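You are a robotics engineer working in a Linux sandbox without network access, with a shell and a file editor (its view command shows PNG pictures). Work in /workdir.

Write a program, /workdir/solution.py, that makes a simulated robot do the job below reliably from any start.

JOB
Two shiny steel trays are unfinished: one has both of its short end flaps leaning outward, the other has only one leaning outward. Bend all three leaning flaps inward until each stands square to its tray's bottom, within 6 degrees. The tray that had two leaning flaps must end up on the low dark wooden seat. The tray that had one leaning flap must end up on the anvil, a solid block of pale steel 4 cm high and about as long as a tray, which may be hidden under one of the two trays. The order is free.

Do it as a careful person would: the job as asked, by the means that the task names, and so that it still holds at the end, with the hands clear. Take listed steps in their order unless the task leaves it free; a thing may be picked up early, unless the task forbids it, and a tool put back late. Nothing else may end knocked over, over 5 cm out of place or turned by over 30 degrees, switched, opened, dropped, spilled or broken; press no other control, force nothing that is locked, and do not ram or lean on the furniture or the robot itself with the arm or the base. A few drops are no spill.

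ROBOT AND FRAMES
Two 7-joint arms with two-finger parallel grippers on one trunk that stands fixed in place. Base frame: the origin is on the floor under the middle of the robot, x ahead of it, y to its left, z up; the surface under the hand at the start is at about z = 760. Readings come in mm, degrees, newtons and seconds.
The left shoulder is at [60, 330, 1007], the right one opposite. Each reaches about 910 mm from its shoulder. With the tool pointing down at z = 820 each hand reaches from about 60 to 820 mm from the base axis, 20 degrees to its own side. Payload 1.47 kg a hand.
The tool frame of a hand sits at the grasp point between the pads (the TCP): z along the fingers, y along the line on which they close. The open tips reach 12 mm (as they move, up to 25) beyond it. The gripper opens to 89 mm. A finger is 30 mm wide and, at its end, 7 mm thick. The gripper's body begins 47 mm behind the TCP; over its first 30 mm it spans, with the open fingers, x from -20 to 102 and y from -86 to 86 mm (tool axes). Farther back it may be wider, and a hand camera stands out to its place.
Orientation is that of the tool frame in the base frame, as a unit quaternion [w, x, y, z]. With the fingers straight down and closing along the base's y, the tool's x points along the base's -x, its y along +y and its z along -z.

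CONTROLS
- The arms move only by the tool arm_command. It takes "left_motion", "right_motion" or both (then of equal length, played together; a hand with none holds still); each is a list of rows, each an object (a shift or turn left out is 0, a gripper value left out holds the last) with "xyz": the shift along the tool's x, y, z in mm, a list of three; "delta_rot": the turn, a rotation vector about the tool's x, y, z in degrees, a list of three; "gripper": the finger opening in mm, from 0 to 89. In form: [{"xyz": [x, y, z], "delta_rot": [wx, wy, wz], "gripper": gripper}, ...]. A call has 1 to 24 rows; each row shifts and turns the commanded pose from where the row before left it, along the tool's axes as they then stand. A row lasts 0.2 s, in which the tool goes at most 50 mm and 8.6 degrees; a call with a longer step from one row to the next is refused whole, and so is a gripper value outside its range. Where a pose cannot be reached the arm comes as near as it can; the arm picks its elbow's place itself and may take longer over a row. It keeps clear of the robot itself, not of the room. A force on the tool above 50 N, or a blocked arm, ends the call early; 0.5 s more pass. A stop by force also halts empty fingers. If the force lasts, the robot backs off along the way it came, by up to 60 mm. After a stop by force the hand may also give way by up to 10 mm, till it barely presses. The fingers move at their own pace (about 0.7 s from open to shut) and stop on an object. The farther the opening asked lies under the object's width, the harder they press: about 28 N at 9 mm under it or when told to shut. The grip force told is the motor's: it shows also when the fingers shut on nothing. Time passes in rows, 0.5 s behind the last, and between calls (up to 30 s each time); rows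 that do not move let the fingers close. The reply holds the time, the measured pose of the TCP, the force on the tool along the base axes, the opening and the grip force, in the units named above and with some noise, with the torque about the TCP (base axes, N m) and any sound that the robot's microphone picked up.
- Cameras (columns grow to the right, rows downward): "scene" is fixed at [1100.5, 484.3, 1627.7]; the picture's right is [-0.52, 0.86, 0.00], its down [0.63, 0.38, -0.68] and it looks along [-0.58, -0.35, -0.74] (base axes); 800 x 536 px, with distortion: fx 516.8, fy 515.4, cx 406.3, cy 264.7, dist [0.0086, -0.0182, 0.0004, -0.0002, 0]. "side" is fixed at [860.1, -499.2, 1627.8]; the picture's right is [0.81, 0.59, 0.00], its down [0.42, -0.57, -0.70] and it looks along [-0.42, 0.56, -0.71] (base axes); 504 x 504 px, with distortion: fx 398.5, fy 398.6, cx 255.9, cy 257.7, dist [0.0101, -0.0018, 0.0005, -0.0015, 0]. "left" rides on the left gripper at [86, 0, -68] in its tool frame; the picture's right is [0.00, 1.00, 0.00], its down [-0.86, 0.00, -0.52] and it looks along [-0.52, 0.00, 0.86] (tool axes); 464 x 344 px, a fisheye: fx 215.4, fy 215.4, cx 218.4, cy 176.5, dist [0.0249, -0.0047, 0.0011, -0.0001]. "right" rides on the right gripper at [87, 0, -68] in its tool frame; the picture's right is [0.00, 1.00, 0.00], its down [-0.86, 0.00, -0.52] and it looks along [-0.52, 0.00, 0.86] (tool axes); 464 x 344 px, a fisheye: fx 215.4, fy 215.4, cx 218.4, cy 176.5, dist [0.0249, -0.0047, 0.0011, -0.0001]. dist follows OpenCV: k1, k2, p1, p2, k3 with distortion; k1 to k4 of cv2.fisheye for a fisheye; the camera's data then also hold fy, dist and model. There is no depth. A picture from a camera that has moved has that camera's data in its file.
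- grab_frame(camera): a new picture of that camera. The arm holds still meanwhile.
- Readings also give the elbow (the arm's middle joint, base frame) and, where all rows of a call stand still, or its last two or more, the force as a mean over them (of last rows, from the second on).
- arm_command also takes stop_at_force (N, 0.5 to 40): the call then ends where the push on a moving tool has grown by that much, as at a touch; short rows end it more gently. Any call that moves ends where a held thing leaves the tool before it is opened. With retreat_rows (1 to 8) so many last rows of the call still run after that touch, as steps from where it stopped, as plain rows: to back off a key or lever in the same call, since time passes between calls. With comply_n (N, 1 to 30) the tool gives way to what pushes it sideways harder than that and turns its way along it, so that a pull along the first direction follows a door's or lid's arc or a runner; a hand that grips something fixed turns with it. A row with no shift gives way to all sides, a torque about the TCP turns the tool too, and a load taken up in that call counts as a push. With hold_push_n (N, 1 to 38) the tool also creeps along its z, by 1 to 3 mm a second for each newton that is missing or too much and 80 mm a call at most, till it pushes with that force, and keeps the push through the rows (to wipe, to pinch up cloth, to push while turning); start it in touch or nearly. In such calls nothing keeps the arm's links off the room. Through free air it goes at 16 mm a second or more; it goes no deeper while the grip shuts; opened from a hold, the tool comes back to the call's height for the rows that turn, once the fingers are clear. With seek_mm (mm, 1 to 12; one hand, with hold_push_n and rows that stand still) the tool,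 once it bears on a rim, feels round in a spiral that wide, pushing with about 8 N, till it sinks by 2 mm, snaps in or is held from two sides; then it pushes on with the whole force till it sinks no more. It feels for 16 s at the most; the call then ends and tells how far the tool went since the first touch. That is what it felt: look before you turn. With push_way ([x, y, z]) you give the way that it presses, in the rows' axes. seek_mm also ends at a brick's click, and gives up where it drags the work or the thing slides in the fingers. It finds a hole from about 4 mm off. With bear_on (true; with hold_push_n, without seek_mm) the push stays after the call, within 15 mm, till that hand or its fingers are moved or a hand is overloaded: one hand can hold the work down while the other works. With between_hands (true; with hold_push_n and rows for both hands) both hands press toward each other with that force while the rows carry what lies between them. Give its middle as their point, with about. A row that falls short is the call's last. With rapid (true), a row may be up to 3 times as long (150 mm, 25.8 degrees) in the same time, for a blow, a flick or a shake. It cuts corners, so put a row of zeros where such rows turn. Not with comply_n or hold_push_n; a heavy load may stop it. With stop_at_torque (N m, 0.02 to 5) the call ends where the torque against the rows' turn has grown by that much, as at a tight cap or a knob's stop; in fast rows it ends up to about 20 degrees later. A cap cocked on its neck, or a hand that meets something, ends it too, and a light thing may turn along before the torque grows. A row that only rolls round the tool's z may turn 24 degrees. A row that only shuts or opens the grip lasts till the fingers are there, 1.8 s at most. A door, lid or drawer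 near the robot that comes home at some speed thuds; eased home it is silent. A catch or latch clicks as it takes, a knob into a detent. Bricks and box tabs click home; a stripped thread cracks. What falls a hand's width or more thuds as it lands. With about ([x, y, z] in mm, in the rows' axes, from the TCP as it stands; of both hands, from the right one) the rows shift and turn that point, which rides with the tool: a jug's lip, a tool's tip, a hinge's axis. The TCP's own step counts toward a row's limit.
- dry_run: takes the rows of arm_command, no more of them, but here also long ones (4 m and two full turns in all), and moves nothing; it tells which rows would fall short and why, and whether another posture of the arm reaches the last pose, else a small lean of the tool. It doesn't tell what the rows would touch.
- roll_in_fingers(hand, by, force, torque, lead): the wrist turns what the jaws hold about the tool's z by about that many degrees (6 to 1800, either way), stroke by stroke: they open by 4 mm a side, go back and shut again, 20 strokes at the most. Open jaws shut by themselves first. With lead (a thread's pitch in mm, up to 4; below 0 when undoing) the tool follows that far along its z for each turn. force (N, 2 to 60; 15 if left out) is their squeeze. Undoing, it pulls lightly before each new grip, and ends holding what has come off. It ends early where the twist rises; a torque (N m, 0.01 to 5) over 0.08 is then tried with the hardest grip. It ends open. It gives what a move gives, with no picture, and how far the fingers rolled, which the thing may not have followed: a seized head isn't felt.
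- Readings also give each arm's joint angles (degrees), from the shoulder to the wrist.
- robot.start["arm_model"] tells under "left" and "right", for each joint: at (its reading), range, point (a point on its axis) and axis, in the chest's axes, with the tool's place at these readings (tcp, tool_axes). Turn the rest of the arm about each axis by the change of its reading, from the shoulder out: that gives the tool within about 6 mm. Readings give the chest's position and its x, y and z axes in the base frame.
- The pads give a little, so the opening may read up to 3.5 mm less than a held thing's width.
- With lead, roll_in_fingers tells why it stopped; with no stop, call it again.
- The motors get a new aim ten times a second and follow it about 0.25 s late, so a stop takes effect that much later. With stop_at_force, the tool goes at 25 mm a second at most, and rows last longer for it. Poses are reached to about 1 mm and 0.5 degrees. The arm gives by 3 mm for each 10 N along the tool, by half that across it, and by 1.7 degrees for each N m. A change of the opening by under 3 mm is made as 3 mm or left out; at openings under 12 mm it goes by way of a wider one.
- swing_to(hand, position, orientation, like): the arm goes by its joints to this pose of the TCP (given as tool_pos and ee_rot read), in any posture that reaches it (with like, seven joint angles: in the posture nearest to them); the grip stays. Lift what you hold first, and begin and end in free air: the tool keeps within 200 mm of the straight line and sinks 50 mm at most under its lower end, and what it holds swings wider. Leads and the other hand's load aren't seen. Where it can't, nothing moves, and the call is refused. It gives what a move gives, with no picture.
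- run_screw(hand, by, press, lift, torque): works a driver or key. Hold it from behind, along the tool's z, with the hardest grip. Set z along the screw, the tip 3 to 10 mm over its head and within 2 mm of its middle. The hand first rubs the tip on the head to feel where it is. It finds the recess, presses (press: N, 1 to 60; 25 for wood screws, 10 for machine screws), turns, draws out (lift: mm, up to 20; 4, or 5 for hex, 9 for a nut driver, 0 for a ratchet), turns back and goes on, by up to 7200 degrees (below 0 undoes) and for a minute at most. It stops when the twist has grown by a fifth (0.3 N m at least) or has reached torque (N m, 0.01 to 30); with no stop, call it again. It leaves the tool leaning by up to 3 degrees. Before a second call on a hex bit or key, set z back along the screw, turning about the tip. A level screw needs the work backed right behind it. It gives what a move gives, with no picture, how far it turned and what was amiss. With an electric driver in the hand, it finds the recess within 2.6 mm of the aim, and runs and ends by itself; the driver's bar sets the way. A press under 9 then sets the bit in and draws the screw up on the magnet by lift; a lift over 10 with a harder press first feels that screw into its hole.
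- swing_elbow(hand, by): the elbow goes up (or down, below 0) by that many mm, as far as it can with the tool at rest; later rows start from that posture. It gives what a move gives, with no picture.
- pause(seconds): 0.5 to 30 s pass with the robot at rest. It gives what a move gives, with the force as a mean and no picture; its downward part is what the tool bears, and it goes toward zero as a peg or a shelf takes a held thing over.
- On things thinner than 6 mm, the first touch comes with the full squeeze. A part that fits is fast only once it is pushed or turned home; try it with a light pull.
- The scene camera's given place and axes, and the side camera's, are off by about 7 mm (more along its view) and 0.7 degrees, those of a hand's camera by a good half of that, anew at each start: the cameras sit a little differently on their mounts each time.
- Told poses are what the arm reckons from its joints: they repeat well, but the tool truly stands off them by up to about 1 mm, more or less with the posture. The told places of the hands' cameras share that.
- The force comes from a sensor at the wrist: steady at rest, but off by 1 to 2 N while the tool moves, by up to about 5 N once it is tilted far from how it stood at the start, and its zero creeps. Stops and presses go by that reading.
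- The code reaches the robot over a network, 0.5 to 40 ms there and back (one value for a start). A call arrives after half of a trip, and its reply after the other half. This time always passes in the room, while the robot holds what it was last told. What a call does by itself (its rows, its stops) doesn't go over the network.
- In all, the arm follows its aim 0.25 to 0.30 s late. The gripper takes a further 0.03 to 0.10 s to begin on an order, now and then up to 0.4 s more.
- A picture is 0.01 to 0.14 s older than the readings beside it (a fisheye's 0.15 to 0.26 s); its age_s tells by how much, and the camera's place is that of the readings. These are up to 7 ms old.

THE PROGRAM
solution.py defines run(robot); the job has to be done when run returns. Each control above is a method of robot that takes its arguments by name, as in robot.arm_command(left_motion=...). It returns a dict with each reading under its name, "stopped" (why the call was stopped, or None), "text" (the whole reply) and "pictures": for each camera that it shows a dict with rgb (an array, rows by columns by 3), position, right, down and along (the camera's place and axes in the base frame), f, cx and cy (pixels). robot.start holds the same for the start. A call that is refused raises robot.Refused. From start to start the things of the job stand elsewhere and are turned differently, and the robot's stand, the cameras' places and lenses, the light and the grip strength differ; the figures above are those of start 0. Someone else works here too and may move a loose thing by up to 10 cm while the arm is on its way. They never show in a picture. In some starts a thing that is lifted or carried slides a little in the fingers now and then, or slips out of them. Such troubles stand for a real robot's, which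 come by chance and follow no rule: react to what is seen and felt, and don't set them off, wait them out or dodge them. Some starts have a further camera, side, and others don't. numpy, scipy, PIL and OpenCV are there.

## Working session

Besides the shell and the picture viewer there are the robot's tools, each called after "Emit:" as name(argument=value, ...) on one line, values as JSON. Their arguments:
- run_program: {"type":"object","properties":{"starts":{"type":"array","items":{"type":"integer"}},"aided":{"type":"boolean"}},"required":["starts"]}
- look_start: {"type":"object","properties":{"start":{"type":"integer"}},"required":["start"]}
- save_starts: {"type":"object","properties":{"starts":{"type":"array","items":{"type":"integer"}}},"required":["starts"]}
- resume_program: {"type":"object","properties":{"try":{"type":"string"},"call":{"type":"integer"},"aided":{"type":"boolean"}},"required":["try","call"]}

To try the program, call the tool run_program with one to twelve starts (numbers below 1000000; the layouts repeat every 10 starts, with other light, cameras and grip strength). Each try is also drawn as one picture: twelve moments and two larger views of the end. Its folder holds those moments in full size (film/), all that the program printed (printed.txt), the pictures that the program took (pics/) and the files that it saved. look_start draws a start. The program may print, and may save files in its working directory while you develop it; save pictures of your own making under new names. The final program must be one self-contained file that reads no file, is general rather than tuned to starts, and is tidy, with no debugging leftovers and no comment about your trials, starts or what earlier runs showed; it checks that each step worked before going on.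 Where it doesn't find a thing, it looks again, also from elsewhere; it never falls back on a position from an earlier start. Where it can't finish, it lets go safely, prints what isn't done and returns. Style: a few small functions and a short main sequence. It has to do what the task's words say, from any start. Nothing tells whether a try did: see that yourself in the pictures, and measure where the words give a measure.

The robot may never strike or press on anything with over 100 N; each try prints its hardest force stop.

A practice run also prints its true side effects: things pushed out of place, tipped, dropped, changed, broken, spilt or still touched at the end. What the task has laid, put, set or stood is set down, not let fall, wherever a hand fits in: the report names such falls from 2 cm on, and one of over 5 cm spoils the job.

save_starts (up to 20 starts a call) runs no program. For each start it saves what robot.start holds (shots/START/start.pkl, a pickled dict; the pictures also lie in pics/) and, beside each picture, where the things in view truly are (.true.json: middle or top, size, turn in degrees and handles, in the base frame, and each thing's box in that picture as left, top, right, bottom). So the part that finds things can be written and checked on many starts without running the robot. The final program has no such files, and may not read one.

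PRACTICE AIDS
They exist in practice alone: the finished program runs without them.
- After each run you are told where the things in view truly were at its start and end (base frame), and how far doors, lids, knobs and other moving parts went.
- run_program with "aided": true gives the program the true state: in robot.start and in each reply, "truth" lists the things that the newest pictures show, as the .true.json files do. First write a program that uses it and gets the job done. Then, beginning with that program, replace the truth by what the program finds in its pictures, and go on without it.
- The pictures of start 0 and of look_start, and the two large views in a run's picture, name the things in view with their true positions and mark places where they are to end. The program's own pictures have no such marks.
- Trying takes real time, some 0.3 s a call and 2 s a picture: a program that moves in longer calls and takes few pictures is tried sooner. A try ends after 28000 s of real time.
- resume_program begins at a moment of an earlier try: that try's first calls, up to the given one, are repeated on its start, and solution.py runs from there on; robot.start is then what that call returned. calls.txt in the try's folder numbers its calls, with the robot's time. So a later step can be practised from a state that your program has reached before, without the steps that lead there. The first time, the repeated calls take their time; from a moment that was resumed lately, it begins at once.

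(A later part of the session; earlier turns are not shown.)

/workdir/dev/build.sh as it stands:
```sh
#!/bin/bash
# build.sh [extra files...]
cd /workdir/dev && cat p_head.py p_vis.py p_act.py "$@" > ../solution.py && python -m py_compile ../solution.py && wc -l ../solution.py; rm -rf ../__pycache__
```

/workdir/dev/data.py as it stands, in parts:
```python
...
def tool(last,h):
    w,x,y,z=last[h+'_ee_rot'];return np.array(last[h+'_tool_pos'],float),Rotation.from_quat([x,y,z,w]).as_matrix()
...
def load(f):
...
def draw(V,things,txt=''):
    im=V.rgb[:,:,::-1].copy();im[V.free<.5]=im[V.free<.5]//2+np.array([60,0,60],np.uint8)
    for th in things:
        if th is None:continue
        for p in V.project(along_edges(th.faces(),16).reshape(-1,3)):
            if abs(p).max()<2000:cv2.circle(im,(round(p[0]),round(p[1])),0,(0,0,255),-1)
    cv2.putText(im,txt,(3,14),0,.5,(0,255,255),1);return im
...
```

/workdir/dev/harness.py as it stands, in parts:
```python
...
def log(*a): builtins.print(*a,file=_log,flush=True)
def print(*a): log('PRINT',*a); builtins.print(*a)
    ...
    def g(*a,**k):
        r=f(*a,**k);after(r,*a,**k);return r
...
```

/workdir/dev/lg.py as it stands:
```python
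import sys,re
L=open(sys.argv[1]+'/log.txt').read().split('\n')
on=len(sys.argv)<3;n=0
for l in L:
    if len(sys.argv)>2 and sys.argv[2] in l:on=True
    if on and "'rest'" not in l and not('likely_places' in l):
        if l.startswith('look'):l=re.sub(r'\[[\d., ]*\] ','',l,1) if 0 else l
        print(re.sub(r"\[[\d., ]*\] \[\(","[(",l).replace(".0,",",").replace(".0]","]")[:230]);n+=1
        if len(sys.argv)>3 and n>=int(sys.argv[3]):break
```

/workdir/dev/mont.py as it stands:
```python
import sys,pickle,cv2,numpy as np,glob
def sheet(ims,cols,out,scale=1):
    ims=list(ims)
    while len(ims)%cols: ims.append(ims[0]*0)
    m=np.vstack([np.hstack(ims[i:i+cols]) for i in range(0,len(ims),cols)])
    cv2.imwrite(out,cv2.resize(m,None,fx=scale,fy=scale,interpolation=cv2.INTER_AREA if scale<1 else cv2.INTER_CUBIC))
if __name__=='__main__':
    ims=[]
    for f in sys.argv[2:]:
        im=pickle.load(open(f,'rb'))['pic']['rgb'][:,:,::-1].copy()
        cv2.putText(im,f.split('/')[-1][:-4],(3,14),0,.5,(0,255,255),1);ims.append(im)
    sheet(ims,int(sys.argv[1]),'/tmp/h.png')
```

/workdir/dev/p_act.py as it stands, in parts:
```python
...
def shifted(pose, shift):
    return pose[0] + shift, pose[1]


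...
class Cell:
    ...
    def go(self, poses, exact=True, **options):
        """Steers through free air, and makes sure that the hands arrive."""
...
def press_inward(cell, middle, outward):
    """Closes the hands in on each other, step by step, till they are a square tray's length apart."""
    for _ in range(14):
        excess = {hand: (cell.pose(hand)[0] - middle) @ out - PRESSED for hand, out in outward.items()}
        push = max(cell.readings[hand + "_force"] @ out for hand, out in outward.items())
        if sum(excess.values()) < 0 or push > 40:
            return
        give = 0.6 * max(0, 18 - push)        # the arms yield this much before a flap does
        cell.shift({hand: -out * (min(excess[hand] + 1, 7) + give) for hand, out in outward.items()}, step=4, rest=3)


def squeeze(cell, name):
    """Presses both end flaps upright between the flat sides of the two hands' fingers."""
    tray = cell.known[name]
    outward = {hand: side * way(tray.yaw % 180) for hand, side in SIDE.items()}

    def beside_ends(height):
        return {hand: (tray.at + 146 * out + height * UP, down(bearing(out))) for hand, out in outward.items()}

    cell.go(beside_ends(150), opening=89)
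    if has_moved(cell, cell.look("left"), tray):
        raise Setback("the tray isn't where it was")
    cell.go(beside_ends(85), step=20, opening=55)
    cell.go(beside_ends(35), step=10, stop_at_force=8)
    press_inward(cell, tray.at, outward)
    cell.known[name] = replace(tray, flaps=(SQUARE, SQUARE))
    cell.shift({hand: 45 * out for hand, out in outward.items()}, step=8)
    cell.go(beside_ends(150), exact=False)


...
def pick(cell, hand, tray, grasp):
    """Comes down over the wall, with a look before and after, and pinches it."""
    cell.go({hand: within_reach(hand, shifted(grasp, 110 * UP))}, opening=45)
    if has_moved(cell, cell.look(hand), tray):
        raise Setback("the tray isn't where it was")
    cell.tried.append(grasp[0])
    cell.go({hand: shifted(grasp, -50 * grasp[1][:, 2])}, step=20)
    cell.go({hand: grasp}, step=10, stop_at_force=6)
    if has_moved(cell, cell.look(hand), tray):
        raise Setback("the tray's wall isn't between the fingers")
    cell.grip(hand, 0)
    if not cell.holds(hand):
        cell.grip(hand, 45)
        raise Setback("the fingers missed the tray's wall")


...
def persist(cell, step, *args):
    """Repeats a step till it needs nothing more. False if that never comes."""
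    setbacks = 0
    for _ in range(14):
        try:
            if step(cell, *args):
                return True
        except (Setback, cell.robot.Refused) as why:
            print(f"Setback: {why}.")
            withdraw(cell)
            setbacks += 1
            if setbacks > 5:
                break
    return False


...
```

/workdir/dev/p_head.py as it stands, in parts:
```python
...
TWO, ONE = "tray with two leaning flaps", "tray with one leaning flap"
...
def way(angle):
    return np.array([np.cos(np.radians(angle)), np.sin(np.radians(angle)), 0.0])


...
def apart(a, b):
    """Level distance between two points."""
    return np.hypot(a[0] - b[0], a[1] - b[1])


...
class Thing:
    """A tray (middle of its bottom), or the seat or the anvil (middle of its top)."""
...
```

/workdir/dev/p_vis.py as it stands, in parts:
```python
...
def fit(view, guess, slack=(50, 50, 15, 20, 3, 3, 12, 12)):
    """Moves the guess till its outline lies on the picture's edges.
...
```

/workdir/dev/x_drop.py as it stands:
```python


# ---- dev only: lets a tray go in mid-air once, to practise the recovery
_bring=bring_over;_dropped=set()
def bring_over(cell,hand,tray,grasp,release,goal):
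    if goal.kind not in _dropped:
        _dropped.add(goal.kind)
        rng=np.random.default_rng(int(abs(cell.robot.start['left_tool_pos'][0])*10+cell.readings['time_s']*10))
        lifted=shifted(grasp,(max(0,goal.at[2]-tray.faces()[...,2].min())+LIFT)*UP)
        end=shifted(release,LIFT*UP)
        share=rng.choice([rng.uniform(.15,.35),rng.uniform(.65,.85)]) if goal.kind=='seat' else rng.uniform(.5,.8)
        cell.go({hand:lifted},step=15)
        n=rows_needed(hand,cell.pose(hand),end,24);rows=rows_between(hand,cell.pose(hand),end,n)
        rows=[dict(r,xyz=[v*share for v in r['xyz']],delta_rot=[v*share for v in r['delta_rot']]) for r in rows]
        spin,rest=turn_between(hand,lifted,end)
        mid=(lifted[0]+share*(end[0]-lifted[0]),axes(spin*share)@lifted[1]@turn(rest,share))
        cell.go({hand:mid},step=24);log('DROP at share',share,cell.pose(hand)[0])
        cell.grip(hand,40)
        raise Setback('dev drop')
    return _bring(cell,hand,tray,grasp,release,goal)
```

Emit:
run_program(starts=[40,41,44,48,43,46], aided=true)

```text
start 40: the program ran to its end; ended at 332 s after 208 calls; force stops 0; side effects: none; picture: runs/011_start40/film.png
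truly, at the start (base frame, mm): end flap middle [490.0, -1.0, 821.0], turned to 62.0 degrees (shut 0.0, open 90.0); end flap middle [490.0, 201.0, 821.0], turned to 62.0 degrees (shut 0.0, open 90.0); half-closed steel tray middle [490.0, 100.0, 800.0], turned -90.0 degrees; low wooden seat middle [785.0, 311.0, 789.0], turned 153.0 degrees; unclosed steel tray middle [378.0, -129.0, 760.0], turned -165.0 degrees; anvil block top [490.0, 100.0, 800.0], turned -90.0 degrees; end flap middle [281.0, -156.0, 781.0], turned to 62.0 degrees (shut 0.0, open 90.0); long flap middle [435.0, 100.0, 824.0], turned to 90.0 degrees (shut 0.0, open 90.0); long flap middle [545.0, 100.0, 824.0], turned to 90.0 degrees (shut 0.0, open 90.0); steel anvil block middle [490.0, 100.0, 780.0], turned -90.0 degrees; long flap middle [363.0, -76.0, 784.0], turned to 90.0 degrees (shut 0.0, open 90.0); long flap middle [393.0, -182.0, 784.0], turned to 90.0 degrees (shut 0.0, open 90.0); end flap middle [465.0, -105.0, 784.0], turned to 90.0 degrees (shut 0.0, open 90.0); small steel tray middle [640.0, -325.0, 917.0], turned -168.0 degrees; small steel tray middle [608.0, -327.0, 811.0], turned -97.0 degrees; small steel tray middle [669.0, -394.0, 927.0], turned -150.0 degrees
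truly, at the end (base frame, mm): end flap middle [866.0, 270.0, 842.0], turned to 89.5 degrees (shut 0.0, open 90.0); end flap middle [706.0, 352.0, 842.0], turned to 89.8 degrees (shut 0.0, open 90.0); half-closed steel tray middle [786.0, 311.0, 818.0], turned -27.0 degrees; low wooden seat middle [785.0, 311.0, 789.0], turned 153.0 degrees; unclosed steel tray middle [490.0, 103.0, 800.0], turned -91.0 degrees; anvil block top [490.0, 100.0, 800.0], turned -90.0 degrees; end flap middle [489.0, 13.0, 824.0], turned to 89.7 degrees (shut 0.0, open 90.0); small steel tray middle [640.0, -325.0, 917.0], turned -168.0 degrees; small steel tray middle [669.0, -394.0, 927.0], turned -150.0 degrees; small steel tray middle [608.0, -327.0, 811.0], turned -97.0 degrees; steel tray middle [653.0, -355.0, 864.0], turned -113.0 degrees; end flap middle [491.0, 193.0, 824.0], turned to 90.4 degrees (shut 0.0, open 90.0); red basin middle [518.0, 703.0, 834.0], turned -81.0 degrees; old orange basin middle [518.0, 703.0, 823.0], turned -90.0 degrees; long flap middle [435.0, 104.0, 824.0], turned to 90.0 degrees (shut 0.0, open 90.0); small steel tray middle [632.0, -254.0, 781.0], turned -101.0 degrees
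truly, parts that move: end flap turns from 0 (shut) to 90 (open) degrees: 62 at the start, 62 to 62 on the way, 62 at the end; end flap turns from 0 (shut) to 90 (open) degrees: 62 at the start, 62 to 62 on the way, 62 at the end; end flap turns from 0 (shut) to 90 (open) degrees: 62 at the start, 62 to 62 on the way, 62 at the end; long flap turns from 0 (shut) to 90 (open) degrees: 90 at the start, 90 to 90 on the way, 90 at the end; long flap turns from 0 (shut) to 90 (open) degrees: 90 at the start, 90 to 90 on the way, 90 at the end; long flap turns from 0 (shut) to 90 (open) degrees: 90 at the start, 90 to 90 on the way, 90 at the end; long flap turns from 0 (shut) to 90 (open) degrees: 90 at the start, 90 to 90 on the way, 90 at the end; end flap turns from 0 (shut) to 90 (open) degrees: 90 at the start, 90 to 90 on the way, 90 at the end
Setback: dev drop.
Setback: dev drop.
Done: the tray with two leaning flaps is square and stands on the seat.
Done: the tray with one leaning flap is square and stands on the anvil.

start 41: the program ran to its end; ended at 315 s after 204 calls; force stops 0; side effects: none; picture: runs/011_start41/film.png
truly, at the start (base frame, mm): end flap middle [490.0, 49.0, 821.0], turned to 62.0 degrees (shut 0.0, open 90.0); end flap middle [490.0, 251.0, 821.0], turned to 62.0 degrees (shut 0.0, open 90.0); half-closed steel tray middle [490.0, 150.0, 800.0], turned -90.0 degrees; low wooden seat middle [766.0, 329.0, 789.0], turned -117.0 degrees; unclosed steel tray middle [454.0, -82.0, 760.0], turned -109.0 degrees; anvil block top [490.0, 150.0, 800.0], turned -90.0 degrees; end flap middle [421.0, -177.0, 781.0], turned to 62.0 degrees (shut 0.0, open 90.0); long flap middle [435.0, 150.0, 824.0], turned to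 90.0 degrees (shut 0.0, open 90.0); long flap middle [545.0, 150.0, 824.0], turned to 90.0 degrees (shut 0.0, open 90.0); long flap middle [402.0, -64.0, 784.0], turned to 90.0 degrees (shut 0.0, open 90.0); steel anvil block middle [490.0, 150.0, 780.0], turned -90.0 degrees; long flap middle [506.0, -100.0, 784.0], turned to 90.0 degrees (shut 0.0, open 90.0); end flap middle [484.0, 3.0, 784.0], turned to 90.0 degrees (shut 0.0, open 90.0); small steel tray middle [640.0, -275.0, 917.0], turned -168.0 degrees; small steel tray middle [608.0, -277.0, 811.0], turned -97.0 degrees; small steel tray middle [669.0, -344.0, 927.0], turned -150.0 degrees
truly, at the end (base frame, mm): end flap middle [724.0, 247.0, 842.0], turned to 88.9 degrees (shut 0.0, open 90.0); end flap middle [808.0, 407.0, 842.0], turned to 89.4 degrees (shut 0.0, open 90.0); half-closed steel tray middle [766.0, 327.0, 818.0], turned -118.0 degrees; low wooden seat middle [766.0, 329.0, 789.0], turned -117.0 degrees; unclosed steel tray middle [491.0, 148.0, 800.0], turned -92.0 degrees; anvil block top [490.0, 150.0, 800.0], turned -90.0 degrees; end flap middle [488.0, 58.0, 824.0], turned to 89.7 degrees (shut 0.0, open 90.0); end flap middle [494.0, 238.0, 824.0], turned to 90.4 degrees (shut 0.0, open 90.0); small steel tray middle [669.0, -344.0, 927.0], turned -150.0 degrees; small steel tray middle [640.0, -275.0, 917.0], turned -168.0 degrees; small steel tray middle [608.0, -277.0, 811.0], turned -97.0 degrees; steel tray middle [653.0, -305.0, 864.0], turned -113.0 degrees; long flap middle [436.0, 150.0, 824.0], turned to 90.0 degrees (shut 0.0, open 90.0); long flap middle [546.0, 146.0, 824.0], turned to 90.0 degrees (shut 0.0, open 90.0); long flap middle [717.0, 352.0, 842.0],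 turned to 90.0 degrees (shut 0.0, open 90.0); steel anvil block middle [490.0, 150.0, 780.0], turned -90.0 degrees
truly, parts that move: end flap turns from 0 (shut) to 90 (open) degrees: 62 at the start, 62 to 88.9 on the way, 88.9 at the end; end flap turns from 0 (shut) to 90 (open) degrees: 62 at the start, 62 to 62 on the way, 62 at the end; end flap turns from 0 (shut) to 90 (open) degrees: 62 at the start, 62 to 62 on the way, 62 at the end; long flap turns from 0 (shut) to 90 (open) degrees: 90 at the start, 90 to 90 on the way, 90 at the end; long flap turns from 0 (shut) to 90 (open) degrees: 90 at the start, 90 to 90 on the way, 90 at the end; long flap turns from 0 (shut) to 90 (open) degrees: 90 at the start, 90 to 90 on the way, 90 at the end; long flap turns from 0 (shut) to 90 (open) degrees: 90 at the start, 90 to 90 on the way, 90 at the end; end flap turns from 0 (shut) to 90 (open) degrees: 90 at the start, 90 to 90 on the way, 90 at the end
Setback: dev drop.
Setback: dev drop.
Done: the tray with two leaning flaps is square and stands on the seat.
Done: the tray with one leaning flap is square and stands on the anvil.

start 44: the program ran to its end; ended at 344 s after 216 calls; force stops 0; side effects: none; picture: runs/011_start44/film.png
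truly, at the start (base frame, mm): end flap middle [540.0, -51.0, 821.0], turned to 62.0 degrees (shut 0.0, open 90.0); end flap middle [540.0, 151.0, 821.0], turned to 62.0 degrees (shut 0.0, open 90.0); half-closed steel tray middle [540.0, 50.0, 800.0], turned -90.0 degrees; low wooden seat middle [782.0, 169.0, 789.0], turned 162.0 degrees; unclosed steel tray middle [505.0, -207.0, 760.0], turned -85.0 degrees; anvil block top [540.0, 50.0, 800.0], turned -90.0 degrees; end flap middle [514.0, -308.0, 781.0], turned to 62.0 degrees (shut 0.0, open 90.0); long flap middle [485.0, 50.0, 824.0], turned to 90.0 degrees (shut 0.0, open 90.0); long flap middle [595.0, 50.0, 824.0], turned to 90.0 degrees (shut 0.0, open 90.0); long flap middle [450.0, -212.0, 784.0], turned to 90.0 degrees (shut 0.0, open 90.0); steel anvil block middle [540.0, 50.0, 780.0], turned -90.0 degrees; end flap middle [497.0, -117.0, 784.0], turned to 90.0 degrees (shut 0.0, open 90.0); long flap middle [560.0, -202.0, 784.0], turned to 90.0 degrees (shut 0.0, open 90.0)
truly, at the end (base frame, mm): end flap middle [867.0, 141.0, 842.0], turned to 90.6 degrees (shut 0.0, open 90.0); end flap middle [697.0, 197.0, 842.0], turned to 90.8 degrees (shut 0.0, open 90.0); half-closed steel tray middle [782.0, 169.0, 818.0], turned -18.0 degrees; low wooden seat middle [782.0, 169.0, 789.0], turned 162.0 degrees; unclosed steel tray middle [539.0, 50.0, 800.0], turned -90.0 degrees; anvil block top [540.0, 50.0, 800.0], turned -90.0 degrees; end flap middle [539.0, -40.0, 824.0], turned to 90.2 degrees (shut 0.0, open 90.0); small steel tray middle [690.0, -375.0, 917.0], turned -168.0 degrees; small steel tray middle [719.0, -444.0, 927.0], turned -150.0 degrees; small steel tray middle [658.0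, -377.0, 811.0], turned -97.0 degrees; red basin middle [568.0, 653.0, 834.0], turned -81.0 degrees; steel tray middle [703.0, -405.0, 864.0], turned -113.0 degrees; old orange basin middle [568.0, 653.0, 823.0], turned -90.0 degrees; end flap middle [540.0, 139.0, 824.0], turned to 90.6 degrees (shut 0.0, open 90.0); small steel tray middle [682.0, -304.0, 781.0], turned -101.0 degrees
truly, parts that move: end flap turns from 0 (shut) to 90 (open) degrees: 62 at the start, 62 to 62 on the way, 62 at the end; end flap turns from 0 (shut) to 90 (open) degrees: 62 at the start, 62 to 90.6 on the way, 90.6 at the end; end flap turns from 0 (shut) to 90 (open) degrees: 62 at the start, 62 to 62 on the way, 62 at the end; long flap turns from 0 (shut) to 90 (open) degrees: 90 at the start, 90 to 90 on the way, 90 at the end; long flap turns from 0 (shut) to 90 (open) degrees: 90 at the start, 90 to 90 on the way, 90 at the end; long flap turns from 0 (shut) to 90 (open) degrees: 90 at the start, 90 to 90 on the way, 90 at the end; end flap turns from 0 (shut) to 90 (open) degrees: 90 at the start, 90 to 90 on the way, 90 at the end; long flap turns from 0 (shut) to 90 (open) degrees: 90 at the start, 90 to 90 on the way, 90 at the end
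Setback: dev drop.
Setback: dev drop.
Done: the tray with two leaning flaps is square and stands on the seat.
Done: the tray with one leaning flap is square and stands on the anvil.

start 48: the program ran to its end; ended at 317 s after 206 calls; force stops 0; side effects: none; picture: runs/011_start48/film.png
truly, at the start (base frame, mm): end flap middle [490.0, -1.0, 821.0], turned to 62.0 degrees (shut 0.0, open 90.0); end flap middle [490.0, 201.0, 821.0], turned to 62.0 degrees (shut 0.0, open 90.0); half-closed steel tray middle [490.0, 100.0, 800.0], turned -90.0 degrees; low wooden seat middle [819.0, 301.0, 789.0], turned -94.0 degrees; unclosed steel tray middle [502.0, -124.0, 760.0], turned 87.0 degrees; anvil block top [490.0, 100.0, 800.0], turned -90.0 degrees; end flap middle [507.0, -23.0, 781.0], turned to 62.0 degrees (shut 0.0, open 90.0); long flap middle [435.0, 100.0, 824.0], turned to 90.0 degrees (shut 0.0, open 90.0); long flap middle [447.0, -121.0, 784.0], turned to 90.0 degrees (shut 0.0, open 90.0); end flap middle [497.0, -214.0, 784.0], turned to 90.0 degrees (shut 0.0, open 90.0); long flap middle [545.0, 100.0, 824.0], turned to 90.0 degrees (shut 0.0, open 90.0); long flap middle [557.0, -127.0, 784.0], turned to 90.0 degrees (shut 0.0, open 90.0); steel anvil block middle [490.0, 100.0, 780.0], turned -90.0 degrees; small steel tray middle [640.0, -325.0, 917.0], turned -168.0 degrees; small steel tray middle [608.0, -327.0, 811.0], turned -97.0 degrees; small steel tray middle [669.0, -394.0, 927.0], turned -150.0 degrees
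truly, at the end (base frame, mm): end flap middle [812.0, 210.0, 842.0], turned to 89.3 degrees (shut 0.0, open 90.0); end flap middle [826.0, 390.0, 842.0], turned to 89.4 degrees (shut 0.0, open 90.0); half-closed steel tray middle [819.0, 300.0, 818.0], turned -94.0 degrees; low wooden seat middle [819.0, 301.0, 789.0], turned -94.0 degrees; unclosed steel tray middle [492.0, 99.0, 800.0], turned 91.0 degrees; anvil block top [490.0, 100.0, 800.0], turned -90.0 degrees; end flap middle [491.0, 190.0, 824.0], turned to 88.8 degrees (shut 0.0, open 90.0); small steel tray middle [640.0, -325.0, 917.0], turned -168.0 degrees; small steel tray middle [669.0, -394.0, 927.0], turned -150.0 degrees; small steel tray middle [608.0, -327.0, 811.0], turned -97.0 degrees; steel tray middle [653.0, -355.0, 864.0], turned -113.0 degrees; red basin middle [518.0, 703.0, 834.0], turned -81.0 degrees; old orange basin middle [518.0, 703.0, 823.0], turned -90.0 degrees; long flap middle [437.0, 99.0, 824.0], turned to 90.0 degrees (shut 0.0, open 90.0); small steel tray middle [632.0, -254.0, 781.0], turned -101.0 degrees; large steel tray middle [751.0, -459.0, 858.0], turned 67.0 degrees
truly, parts that move: end flap turns from 0 (shut) to 90 (open) degrees: 62 at the start, 62 to 62 on the way, 62 at the end; end flap turns from 0 (shut) to 90 (open) degrees: 62 at the start, 62 to 62 on the way, 62 at the end; end flap turns from 0 (shut) to 90 (open) degrees: 62 at the start, 62 to 62 on the way, 62 at the end; long flap turns from 0 (shut) to 90 (open) degrees: 90 at the start, 90 to 90 on the way, 90 at the end; long flap turns from 0 (shut) to 90 (open) degrees: 90 at the start, 90 to 90 on the way, 90 at the end; end flap turns from 0 (shut) to 90 (open) degrees: 90 at the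 start, 90 to 90 on the way, 90 at the end; long flap turns from 0 (shut) to 90 (open) degrees: 90 at the start, 90 to 90 on the way, 90 at the end; long flap turns from 0 (shut) to 90 (open) degrees: 90 at the start, 90 to 90 on the way, 90 at the end
Setback: dev drop.
Setback: dev drop.
Done: the tray with two leaning flaps is square and stands on the seat.
Done: the tray with one leaning flap is square and stands on the anvil.

start 43: the program ran to its end; ended at 252 s after 174 calls; force stops 0; side effects: none; picture: runs/011_start43/film.png
truly, at the start (base frame, mm): end flap middle [443.0, 0.0, 821.0], turned to 62.0 degrees (shut 0.0, open 90.0); end flap middle [440.0, 202.0, 821.0], turned to 62.0 degrees (shut 0.0, open 90.0); half-closed steel tray middle [441.0, 101.0, 800.0], turned -89.0 degrees; low wooden seat middle [663.0, 273.0, 789.0], turned -118.0 degrees; unclosed steel tray middle [372.0, -102.0, 760.0], turned 37.0 degrees; anvil block top [440.0, 100.0, 800.0], turned -90.0 degrees; end flap middle [453.0, -41.0, 781.0], turned to 62.0 degrees (shut 0.0, open 90.0); long flap middle [405.0, -146.0, 784.0], turned to 90.0 degrees (shut 0.0, open 90.0); long flap middle [339.0, -58.0, 784.0], turned to 90.0 degrees (shut 0.0, open 90.0); end flap middle [300.0, -157.0, 784.0], turned to 90.0 degrees (shut 0.0, open 90.0); long flap middle [386.0, 100.0, 824.0], turned to 90.0 degrees (shut 0.0, open 90.0); small steel tray middle [590.0, -325.0, 917.0], turned -168.0 degrees; long flap middle [496.0, 102.0, 824.0], turned to 90.0 degrees (shut 0.0, open 90.0); steel anvil block middle [440.0, 100.0, 780.0], turned -90.0 degrees; small steel tray middle [558.0, -327.0, 811.0], turned -97.0 degrees; small steel tray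 middle [619.0, -394.0, 927.0], turned -150.0 degrees
truly, at the end (base frame, mm): end flap middle [458.0, 27.0, 824.0], turned to 89.1 degrees (shut 0.0, open 90.0); end flap middle [462.0, 207.0, 824.0], turned to 88.7 degrees (shut 0.0, open 90.0); half-closed steel tray middle [460.0, 117.0, 800.0], turned -91.0 degrees; low wooden seat middle [663.0, 273.0, 789.0], turned -118.0 degrees; unclosed steel tray middle [372.0, -103.0, 760.0], turned 37.0 degrees; anvil block top [440.0, 100.0, 800.0], turned -90.0 degrees; end flap middle [453.0, -42.0, 781.0], turned to 62.0 degrees (shut 0.0, open 90.0); small steel tray middle [619.0, -394.0, 927.0], turned -150.0 degrees; small steel tray middle [590.0, -325.0, 917.0], turned -168.0 degrees; steel tray middle [603.0, -355.0, 864.0], turned -113.0 degrees; small steel tray middle [558.0, -327.0, 811.0], turned -97.0 degrees; red basin middle [468.0, 703.0, 834.0], turned -81.0 degrees; old orange basin middle [468.0, 703.0, 823.0], turned -90.0 degrees; large steel tray middle [701.0, -459.0, 858.0], turned 67.0 degrees; long flap middle [405.0, 118.0, 824.0], turned to 90.1 degrees (shut 0.0, open 90.0); small steel tray middle [582.0, -254.0, 781.0], turned -101.0 degrees
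truly, parts that move: end flap turns from 0 (shut) to 90 (open) degrees: 62 at the start, 62 to 62 on the way, 62 at the end; end flap turns from 0 (shut) to 90 (open) degrees: 62 at the start, 62 to 88.7 on the way, 88.7 at the end; end flap turns from 0 (shut) to 90 (open) degrees: 62 at the start, 62 to 62 on the way, 62 at the end; long flap turns from 0 (shut) to 90 (open) degrees: 90 at the start, 90 to 90 on the way, 90 at the end; long flap turns from 0 (shut) to 90 (open) degrees: 90 at the start, 90 to 90 on the way, 90 at the end; end flap turns from 0 (shut) to 90 (open) degrees: 90 at the start, 90 to 90 on the way, 90 at the end; long flap turns from 0 (shut) to 90 (open) degrees: 90 at the start, 90 to 90 on the way, 90 at the end; long flap turns from 0 (shut) to 90 (open) degrees: 90 at the start, 90 to 90 on the way, 90 at the end
Setback: dev drop.
Setback: the tray's wall isn't between the fingers.
Setback: a move was cut short (stopped in row 5 (left hand): the force on the tool changed by as much as was asked; the commanded pose now lies on the row's line, as far along as the tool got).
Setback: a move was cut short (stopped in row 5 (left hand): the force on the tool changed by as much as was asked; the commanded pose now lies on the row's line, as far along as the tool got).
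Setback: dev drop.
Setback: the tray isn't where it was.
Not done: the tray with two leaning flaps isn't known to be square and on the seat.
Not done: the tray with one leaning flap isn't known to be square and on the anvil.

start 46: the program ran to its end; ended at 374 s after 226 calls; force stops 0; side effects: none; picture: runs/011_start46/film.png
truly, at the start (base frame, mm): end flap middle [490.0, 49.0, 821.0], turned to 62.0 degrees (shut 0.0, open 90.0); end flap middle [490.0, 251.0, 821.0], turned to 62.0 degrees (shut 0.0, open 90.0); half-closed steel tray middle [490.0, 150.0, 800.0], turned -90.0 degrees; low wooden seat middle [793.0, 310.0, 789.0], turned -10.0 degrees; unclosed steel tray middle [529.0, -38.0, 760.0], turned 5.0 degrees; anvil block top [490.0, 150.0, 800.0], turned -90.0 degrees; end flap middle [630.0, -28.0, 781.0], turned to 62.0 degrees (shut 0.0, open 90.0); long flap middle [435.0, 150.0, 824.0], turned to 90.0 degrees (shut 0.0, open 90.0); long flap middle [545.0, 150.0, 824.0], turned to 90.0 degrees (shut 0.0, open 90.0); end flap middle [439.0, -47.0, 784.0], turned to 90.0 degrees (shut 0.0, open 90.0); steel anvil block middle [490.0, 150.0, 780.0], turned -90.0 degrees; long flap middle [534.0, -93.0, 784.0], turned to 90.0 degrees (shut 0.0, open 90.0); small steel tray middle [640.0, -275.0, 917.0], turned -168.0 degrees; long flap middle [524.0, 17.0, 784.0], turned to 90.0 degrees (shut 0.0, open 90.0); small steel tray middle [608.0, -277.0, 811.0], turned -97.0 degrees; small steel tray middle [669.0, -344.0, 927.0], turned -150.0 degrees
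truly, at the end (base frame, mm): end flap middle [880.0, 294.0, 842.0], turned to 89.3 degrees (shut 0.0, open 90.0); end flap middle [702.0, 324.0, 842.0], turned to 89.0 degrees (shut 0.0, open 90.0); half-closed steel tray middle [791.0, 309.0, 818.0], turned -9.0 degrees; low wooden seat middle [793.0, 310.0, 789.0], turned -10.0 degrees; unclosed steel tray middle [490.0, 151.0, 800.0], turned 90.0 degrees; anvil block top [490.0, 150.0, 800.0], turned -90.0 degrees; end flap middle [490.0, 242.0, 824.0], turned to 88.6 degrees (shut 0.0, open 90.0); small steel tray middle [669.0, -344.0, 927.0], turned -150.0 degrees; small steel tray middle [640.0, -275.0, 917.0], turned -168.0 degrees; steel tray middle [653.0, -305.0, 864.0], turned -113.0 degrees; small steel tray middle [608.0, -277.0, 811.0], turned -97.0 degrees; long flap middle [435.0, 151.0, 824.0], turned to 90.0 degrees (shut 0.0, open 90.0); long flap middle [545.0, 152.0, 824.0], turned to 90.0 degrees (shut 0.0, open 90.0); steel anvil block middle [490.0, 150.0, 780.0], turned -90.0 degrees; red basin middle [518.0, 753.0, 834.0], turned -81.0 degrees; steel tray middle [691.0, -554.0, 783.0], turned -150.0 degrees
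truly, parts that move: end flap turns from 0 (shut) to 90 (open) degrees: 62 at the start, 62 to 62 on the way, 62 at the end; end flap turns from 0 (shut) to 90 (open) degrees: 62 at the start, 62 to 62 on the way, 62 at the end; end flap turns from 0 (shut) to 90 (open) degrees: 62 at the start, 62 to 62 on the way, 62 at the end; long flap turns from 0 (shut) to 90 (open) degrees: 90 at the start, 90 to 90 on the way, 90 at the end; long flap turns from 0 (shut) to 90 (open) degrees: 90 at the start, 90 to 90 on the way, 90 at the end; end flap turns from 0 (shut) to 90 (open) degrees: 90 at the start, 90 to 90 on the way, 90 at the end; long flap turns from 0 (shut) to 90 (open) degrees: 90 at the start, 90 to 90 on the way, 90 at the end; long flap turns from 0 (shut) to 90 (open) degrees: 90 at the start, 90 to 90 on the way, 90 at the end
Setback: dev drop.
Setback: a move was cut short (stopped in row 2 (left hand): the force on the tool changed by as much as was asked; the commanded pose now lies on the row's line, as far along as the tool got).
Setback: dev drop.
Done: the tray with two leaning flaps is square and stands on the seat.
Done: the tray with one leaning flap is square and stands on the anvil.
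```

```bash
cd /workdir; python dev/lg.py runs/011_start43 DROP 62 | grep -v "^      grip" | sed "s/, ('l'.*//" | cut -c1-200; echo; python dev/lg.py runs/011_start46 DROP 22 | sed "s/, ('l'.*//"| cut -c1-200; cd dev; python mont.py 4 ../runs/011_start43/v2[1-9]_{spot_tray,pick}.pkl ../runs/011_start43/v3[0-9]_pick.pkl
```

```text
DROP at share 0.2379940329875282 [548.7 135.7 877. ]
PRINT Setback: dev drop.
look 22 spot_tray left t=149.2 [('h', [498, 143, 811], -93, 11)
   near ['tray [487.6 143.1 796.8] yaw 86.1 tilt [-0.3  1.5] flaps [83.1 83.9] sup 0.94']
look 23 spot_anvil left t=152.1 [('h', [498, 143, 811], -93, 11)
   near ['anvil [441.9  99.1 799.6] yaw 90.4 tilt [ 0. -0.] flaps [90. 90.] sup 0.89']
look 24 plan_carry left t=154.5 [('h', [498, 143, 811], -93, 11)
   plan left [432.7 146.8 830. ] -68 [386.9  98.7 830. ] -54 pitch 0.0 roll 0.0 over 0 peek True
look 25 pick left t=159.2 [('h', [498, 143, 811], -93, 11)
   confirm tray [ 2.6  3.6 18.6] 0.4 0.79 
look 26 pick left t=164.2 [('h', [498, 143, 811], -93, 11)
   confirm tray [3.3 3.3 0.2] -0.3 0.52 MOVED
PRINT Setback: the tray's wall isn't between the fingers.
look 27 spot_tray left t=170.2 [('h', [498, 143, 811], -93, 11)
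   near ['tray [488.5 143.1 798. ] yaw 86.0 tilt [-0.3  0.6] flaps [83.3 84.2] sup 0.93']
look 28 spot_anvil left t=173.0 [('h', [498, 143, 811], -93, 11)
   near ['anvil [441.5  99.  799.5] yaw 90.3 tilt [ 0. -0.] flaps [90. 90.] sup 0.89']
look 29 plan_carry left t=175.5 [('h', [498, 143, 811], -93, 11)
   plan left [543.3 139.3 830. ] -72 [496.5  99.3 830. ] -62 pitch 0.0 roll 0.0 over 0 peek True
look 30 pick left t=180.3 [('h', [498, 143, 811], -93, 11)
   confirm tray [-1.2  2.2 -1.6] 0.6 0.85 
      steer {'step': 10, 'stop_at_force': 6} miss 8.8 l [544, 139.9, 838.8] F [-1.3, 0.5, 1.1] w 44.9 STOP []
PRINT Setback: a move was cut short (stopped in row 5 (left hand): the force on the tool changed by as much as was asked; the commanded pose now lies on the row's line, as far along as the tool got).
look 31 spot_tray left t=190.3 [('h', [498, 143, 811], -93, 11)
   near ['tray [488.4 143.  798.1] yaw 86.1 tilt [-0.3  0.5] flaps [83.4 84.2] sup 0.94']
look 32 spot_anvil left t=193.2 [('h', [498, 143, 811], -93, 11)
   near ['anvil [441.8  99.3 799.4] yaw 90.2 tilt [ 0. -0.] flaps [90. 90.] sup 0.89']
look 33 plan_carry left t=195.5 [('h', [498, 143, 811], -93, 11)
   plan left [543.3 139.3 830. ] -72 [496.8  99.4 830. ] -62 pitch 0.0 roll 0.0 over 0 peek True
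look 34 pick left t=200.2 [('h', [498, 143, 811], -93, 11)
   confirm tray [-0.4  2.3 -1.1] 0.4 0.84 
      steer {'step': 10, 'stop_at_force': 6} miss 8.3 l [543.5, 139.3, 838.3] F [-0.8, 0.4, 1.3] w 45.1 STOP []
PRINT Setback: a move was cut short (stopped in row 5 (left hand): the force on the tool changed by as much as was asked; the commanded pose now lies on the row's line, as far along as the tool got).
look 35 spot_tray left t=210.2 [('h', [499, 143, 811], -93, 11)
   near ['tray [488.3 142.9 797.8] yaw 86.1 tilt [-0.3  0.8] flaps [83.3 83.7] sup 0.92']
look 36 spot_anvil left t=213.1 [('h', [499, 143, 811], -93, 11)
   near ['anvil [441.7  99.1 799.4] yaw 90.3 tilt [ 0. -0.] flaps [90. 90.] sup 0.88']
look 37 plan_carry left t=215.6 [('h', [499, 143, 811], -93, 11)
   plan left [433.5 146.6 830. ] -68 [386.7  98.8 830. ] -54 pitch 0.0 roll 0.0 over 0 peek True
look 38 pick left t=220.3 [('h', [499, 143, 811], -93, 11)
   confirm tray [ 2.   3.6 18.6] 0.4 0.77 
look 39 pick left t=225.4 [('h', [499, 143, 811], -93, 11)
   confirm tray [1.9 3.4 0.3] -0.0 0.5 
      steer {'step': 15} miss 5.8 l [432.4, 148.7, 854.7] F [-0.6, 0.3, -2.2] w 0.8  []
DROP at share 0.6013876389136847 [405.2 117.4 860. ]
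PRINT Setback: dev drop.
look 40 spot_tray left t=236.9 [('h', [460, 117, 800], -91, 0)
   near ['tray [459.6 115.8 800.2] yaw 89.0 tilt [0.2 0.8] flaps [88.9 88.4] sup 1.00']
look 41 spot_seat left t=240.8 [('h', [460, 117, 800], -91, 0)
   near ['seat [663.  271.3 816.3] yaw 62.1 tilt [0. 0.] flaps [90. 90.] sup 0.97']
look 42 plan_carry left t=244.6 [('h', [460, 117, 800], -91, 0)
   plan left [404.6 116.8 830. ] -59 [614.4 297.  848. ] -114 pitch 0.0 roll 0.0 over 0 peek True
look 43 pick left t=249.3 [('h', [460, 117, 800], -91, 0)
   confirm tray [-1.  -7.4  4.1] -0.3 0.58 MOVED
PRINT Setback: the tray isn't where it was.
PRINT Not done: the tray with two leaning flaps isn't known to be square and on the seat.
PRINT Not done: the tray with one leaning flap isn't known to be square and on the anvil.


DROP at share 0.7112382347745619 [682.1 223.8 878.4]
      grip left 40 40.2 0.2 [-0.2, -0.3, 0]
PRINT Setback: dev drop.
look 22 spot_tray left t=157.1 [('h', [675, 193, 760], -2, 0)
   near ['tray [676.3 192.1 761.3] yaw 178.2 tilt [0.6 0. ] flaps [86.9 90.5] sup 1.00']
look 23 spot_tray left t=162.8 [('h', [675, 193, 760], -2, 0)
   near ['tray [674.8 191.5 763.2] yaw 177.6 tilt [ 2.  -1.1] flaps [88.6 88.5] sup 0.99']
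look 24 spot_seat left t=171.5 [('h', [675, 193, 760], -2, 0)
   near ['seat [791.6 308.3 815.2] yaw 170.7 tilt [-0. -0.] flaps [90. 90.] sup 0.95']
look 25 plan_carry left t=180.1 [('h', [675, 193, 760], -2, 0)
   plan left [677.1 246.5 790. ] 5 [800.5 362.6 848. ] -12 pitch 16.0 roll 0.0 over 0 peek True
look 26 pick left t=185.3 [('h', [675, 193, 760], -2, 0)
   confirm tray [-0.9 -1.5  0.7] 0.4 0.99 
      steer {'step': 20} miss 6.2 l [664.7, 247.5, 844.1] F [-1.2, 1.1, 8.5] w 45.6  []
      steer {'step': 20} miss 6.0 l [665.3, 250.4, 842.6] F [0.1, 3.7, 14.5] w 47.2  []
      steer {'step': 10, 'stop_at_force': 6} miss 53.0 l [665.7, 251.7, 841.5] F [-1.3, -0.4, 2.9] w 46.0 STOP []
PRINT Setback: a move was cut short (stopped in row 2 (left hand): the force on the tool changed by as much as was asked; the commanded pose now lies on the row's line, as far along as the tool got).
look 27 spot_tray left t=195.8 [('h', [675, 193, 760], -2, 0)
   near ['tray [674.7 191.9 762.4] yaw 177.8 tilt [ 2.  -1.3] flaps [88.3 88.5] sup 0.99']
look 28 spot_seat left t=204.3 [('h', [675, 193, 760], -2, 0)
   near ['seat [791.3 308.5 815.1] yaw 170.7 tilt [-0. -0.] flaps [90. 90.] sup 0.94']
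look 29 plan_carry left t=213.2 [('h', [675, 193, 760], -2, 0)
```

View /tmp/h.png

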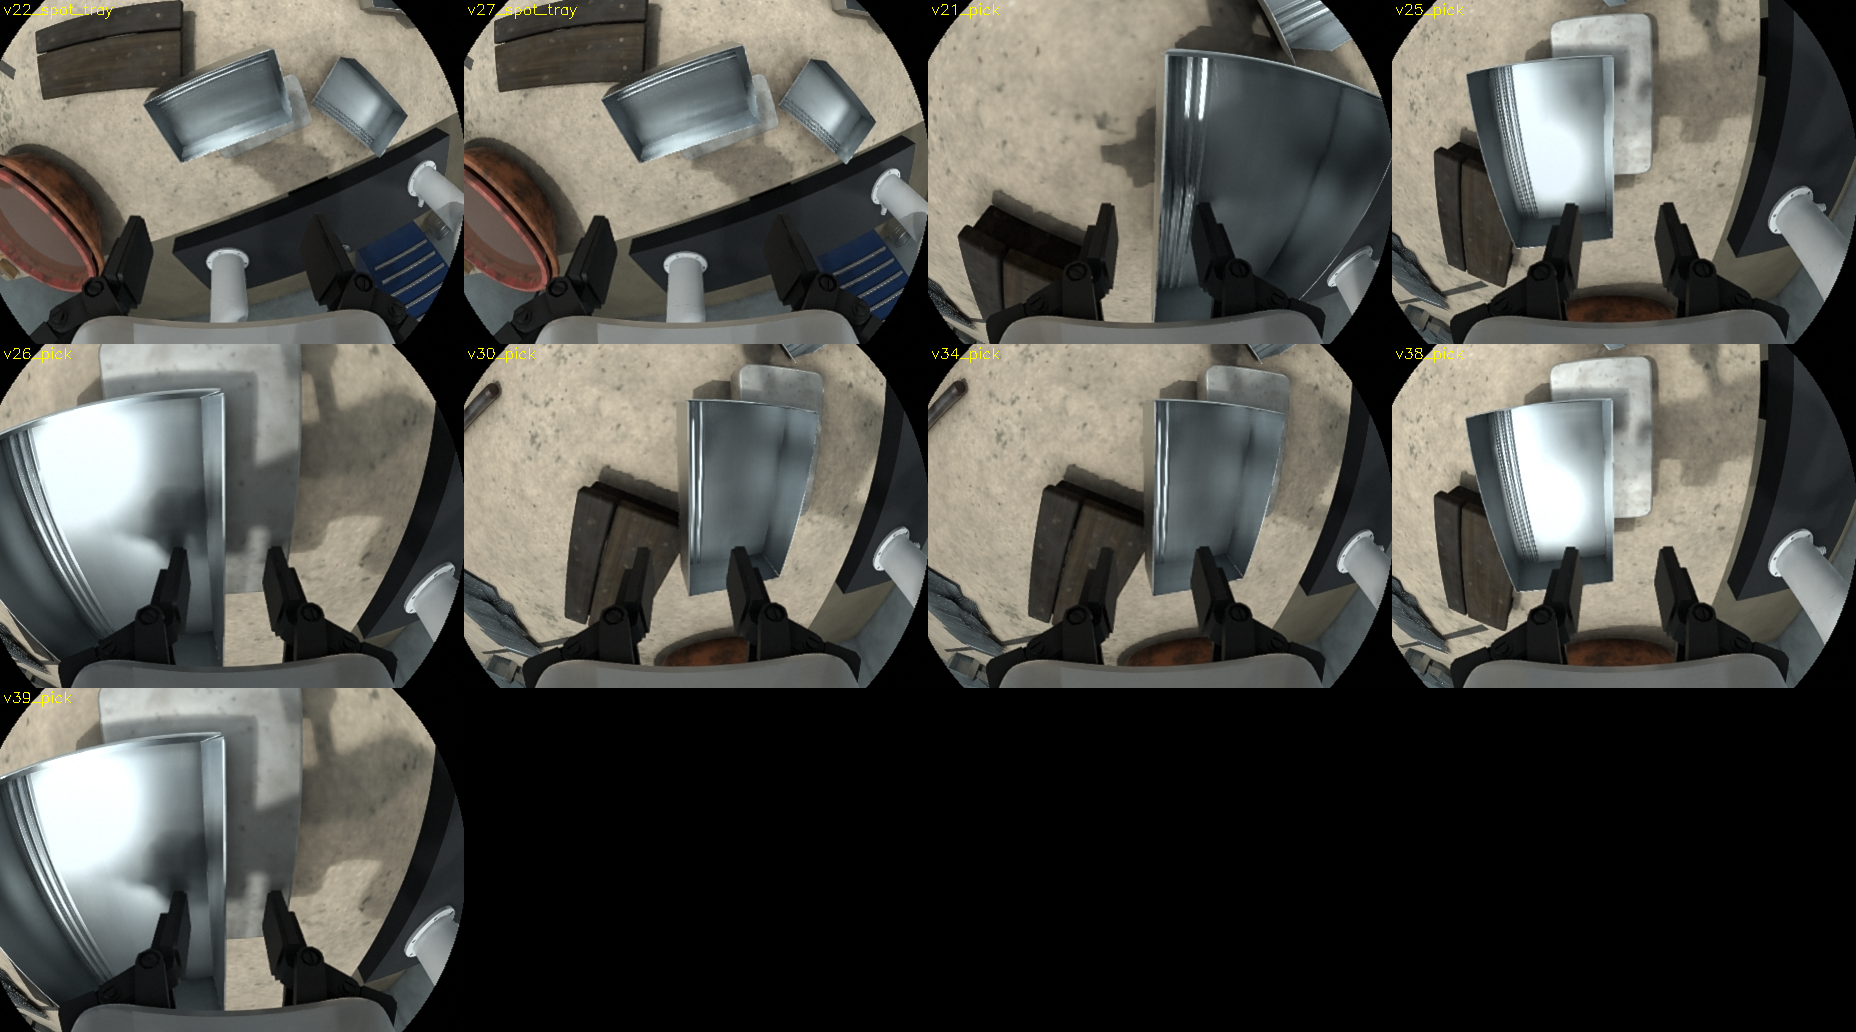

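```bash
cd /workdir/dev; cat > t12.py <<'E'
from data import *
ims=[]
for f in sys.argv[1:]:
    V,t=load(f);v=pickle.load(open(f,'rb'));kn=[Thing(**k) for k in v['known']];p,F=tool(v['last'],v['cam'])
    T=min([k for k in kn if k.kind=='tray'],key=lambda k:apart(k.at,p));g=fit(V,T,(20,20,4,5,1,1,2,2));print(g.at-T.at,g.support)
    ims+=[draw(V,[T],f[-22:]),draw(V,[g]),cv2.cvtColor((V.like['tray']*255).astype(np.uint8),cv2.COLOR_GRAY2BGR)]
sheet(ims,3,'/tmp/h.png')
E
grep -B2 MOVED ../runs/009_start35/log.txt | cut -c1-100; python t12.py ../runs/011_start43/v43_pick.pkl $(ls ../runs/009_start35/v*_pick.pkl | head -6 | sed -n '2p;4p')
```

```text
   confirm tray [0.8 0.6 3.7] -0.0 0.94 
look 20 pick left t=132.2 [] []
   confirm tray [-0.1  2.2  2.6] 0.7 0.58 MOVED
[-1.  -7.4  4.1] 0.5815118818489904
[-0.1  2.2  2.6] 0.5829104751670108
[0.4 1.8 2.9] 0.5672483660029385
```

View /tmp/h.png

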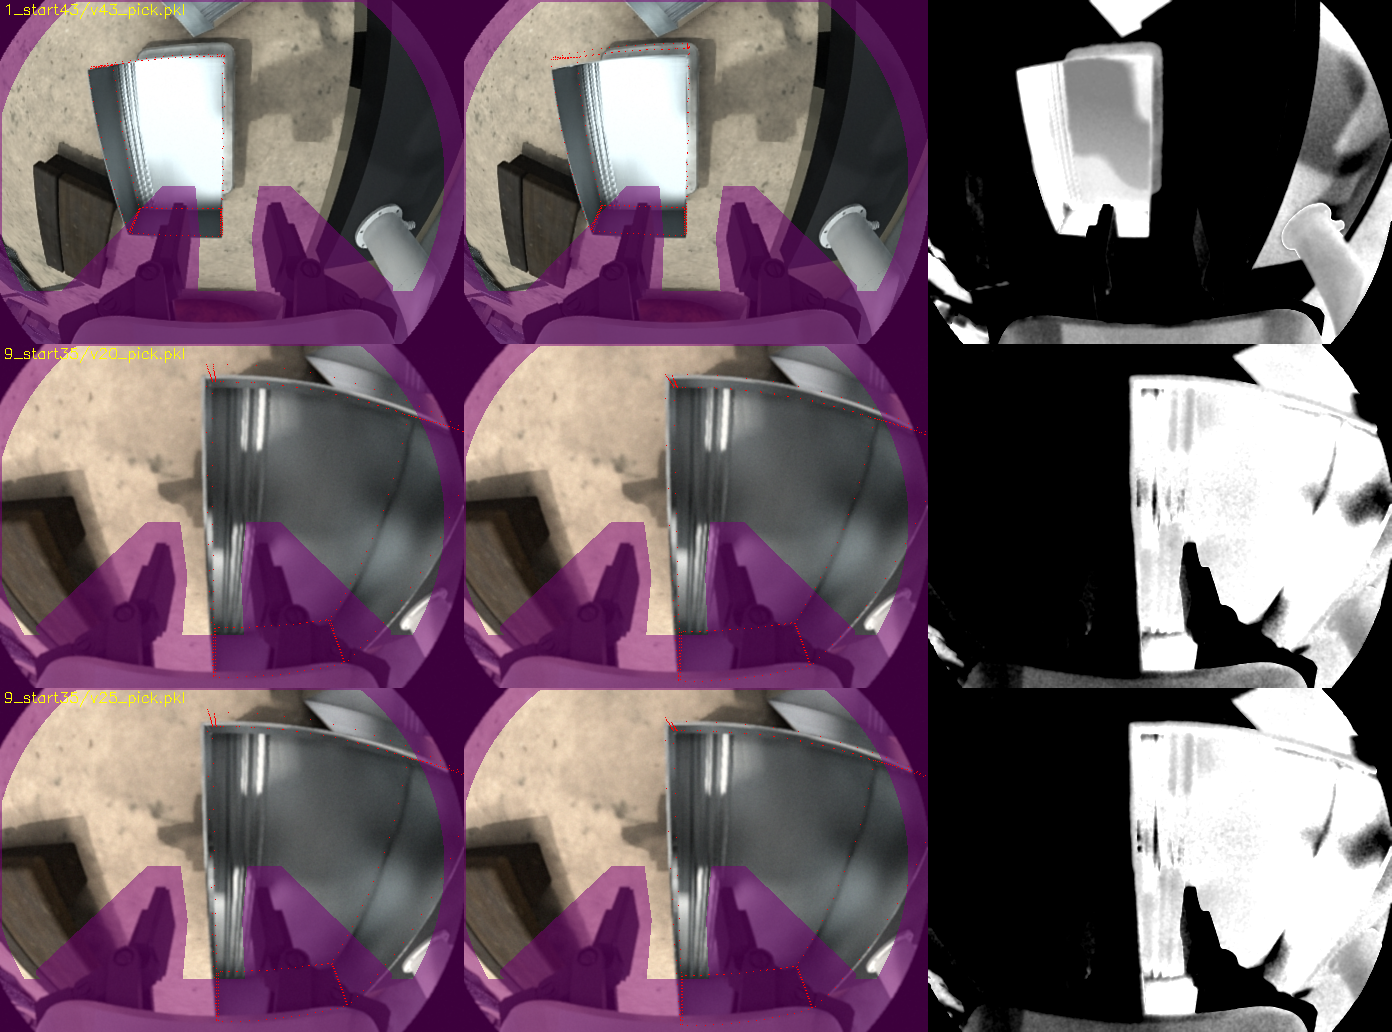

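```bash
cd /workdir/dev; python - <<'E'
def sub(path, old, new):
    s=open(path).read(); assert s.count(old)==1,(old,s.count(old)); open(path,'w').write(s.replace(old,new))
sub('p_act.py','''    cell.go({hand: shifted(grasp, -50 * grasp[1][:, 2])}, step=20)
    cell.go({hand: grasp}, step=10, stop_at_force=6)
''','''    for gap in (50, 0):
        cell.go({hand: shifted(grasp, -gap * grasp[1][:, 2])}, step=10, stop_at_force=6)
''')
sub('p_act.py','''    cell.go(beside_ends(85), step=20, opening=55)
    cell.go(beside_ends(35), step=10, stop_at_force=8)
''','''    cell.go(beside_ends(35), step=10, opening=55, stop_at_force=8)
''')
sub('p_act.py','for _ in range(14):\n        try:','for _ in range(20):\n        try:')
sub('p_act.py','setbacks > 5','setbacks > 8')
E
cat > x_move.py <<'E'


# ---- dev only: falsifies what was last seen, as if someone had moved the thing since
_carry,_squeeze,_seen=carry,squeeze,[]
def _off(cell,name):
    rng=np.random.default_rng(int(cell.readings['time_s']*10));t=cell.known[name]
    d=rng.uniform(35,100)*way(rng.uniform(0,360))
    if name=='seat' and d[0]>0:d=-d
    cell.known[name]=replace(t,at=t.at+d,yaw=t.yaw+rng.uniform(-15,15));log('FALSIFY',name,d)
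    return cell.known[name]
def squeeze(cell,name):
    if ('s',name) not in _seen and name==TWO:_seen.append(('s',name));_off(cell,name)
    return _squeeze(cell,name)
def carry(cell,name,goal):
    _seen.append(name);n=_seen.count(name)
    if name==TWO and n==1:goal=_off(cell,'seat')
    if name==ONE and n==1:_off(cell,name)
    if name==ONE and n==2:goal=_off(cell,'anvil')
    return _carry(cell,name,goal)
E
./build.sh harness.py x_move.py
```

```text
843 ../solution.py
```

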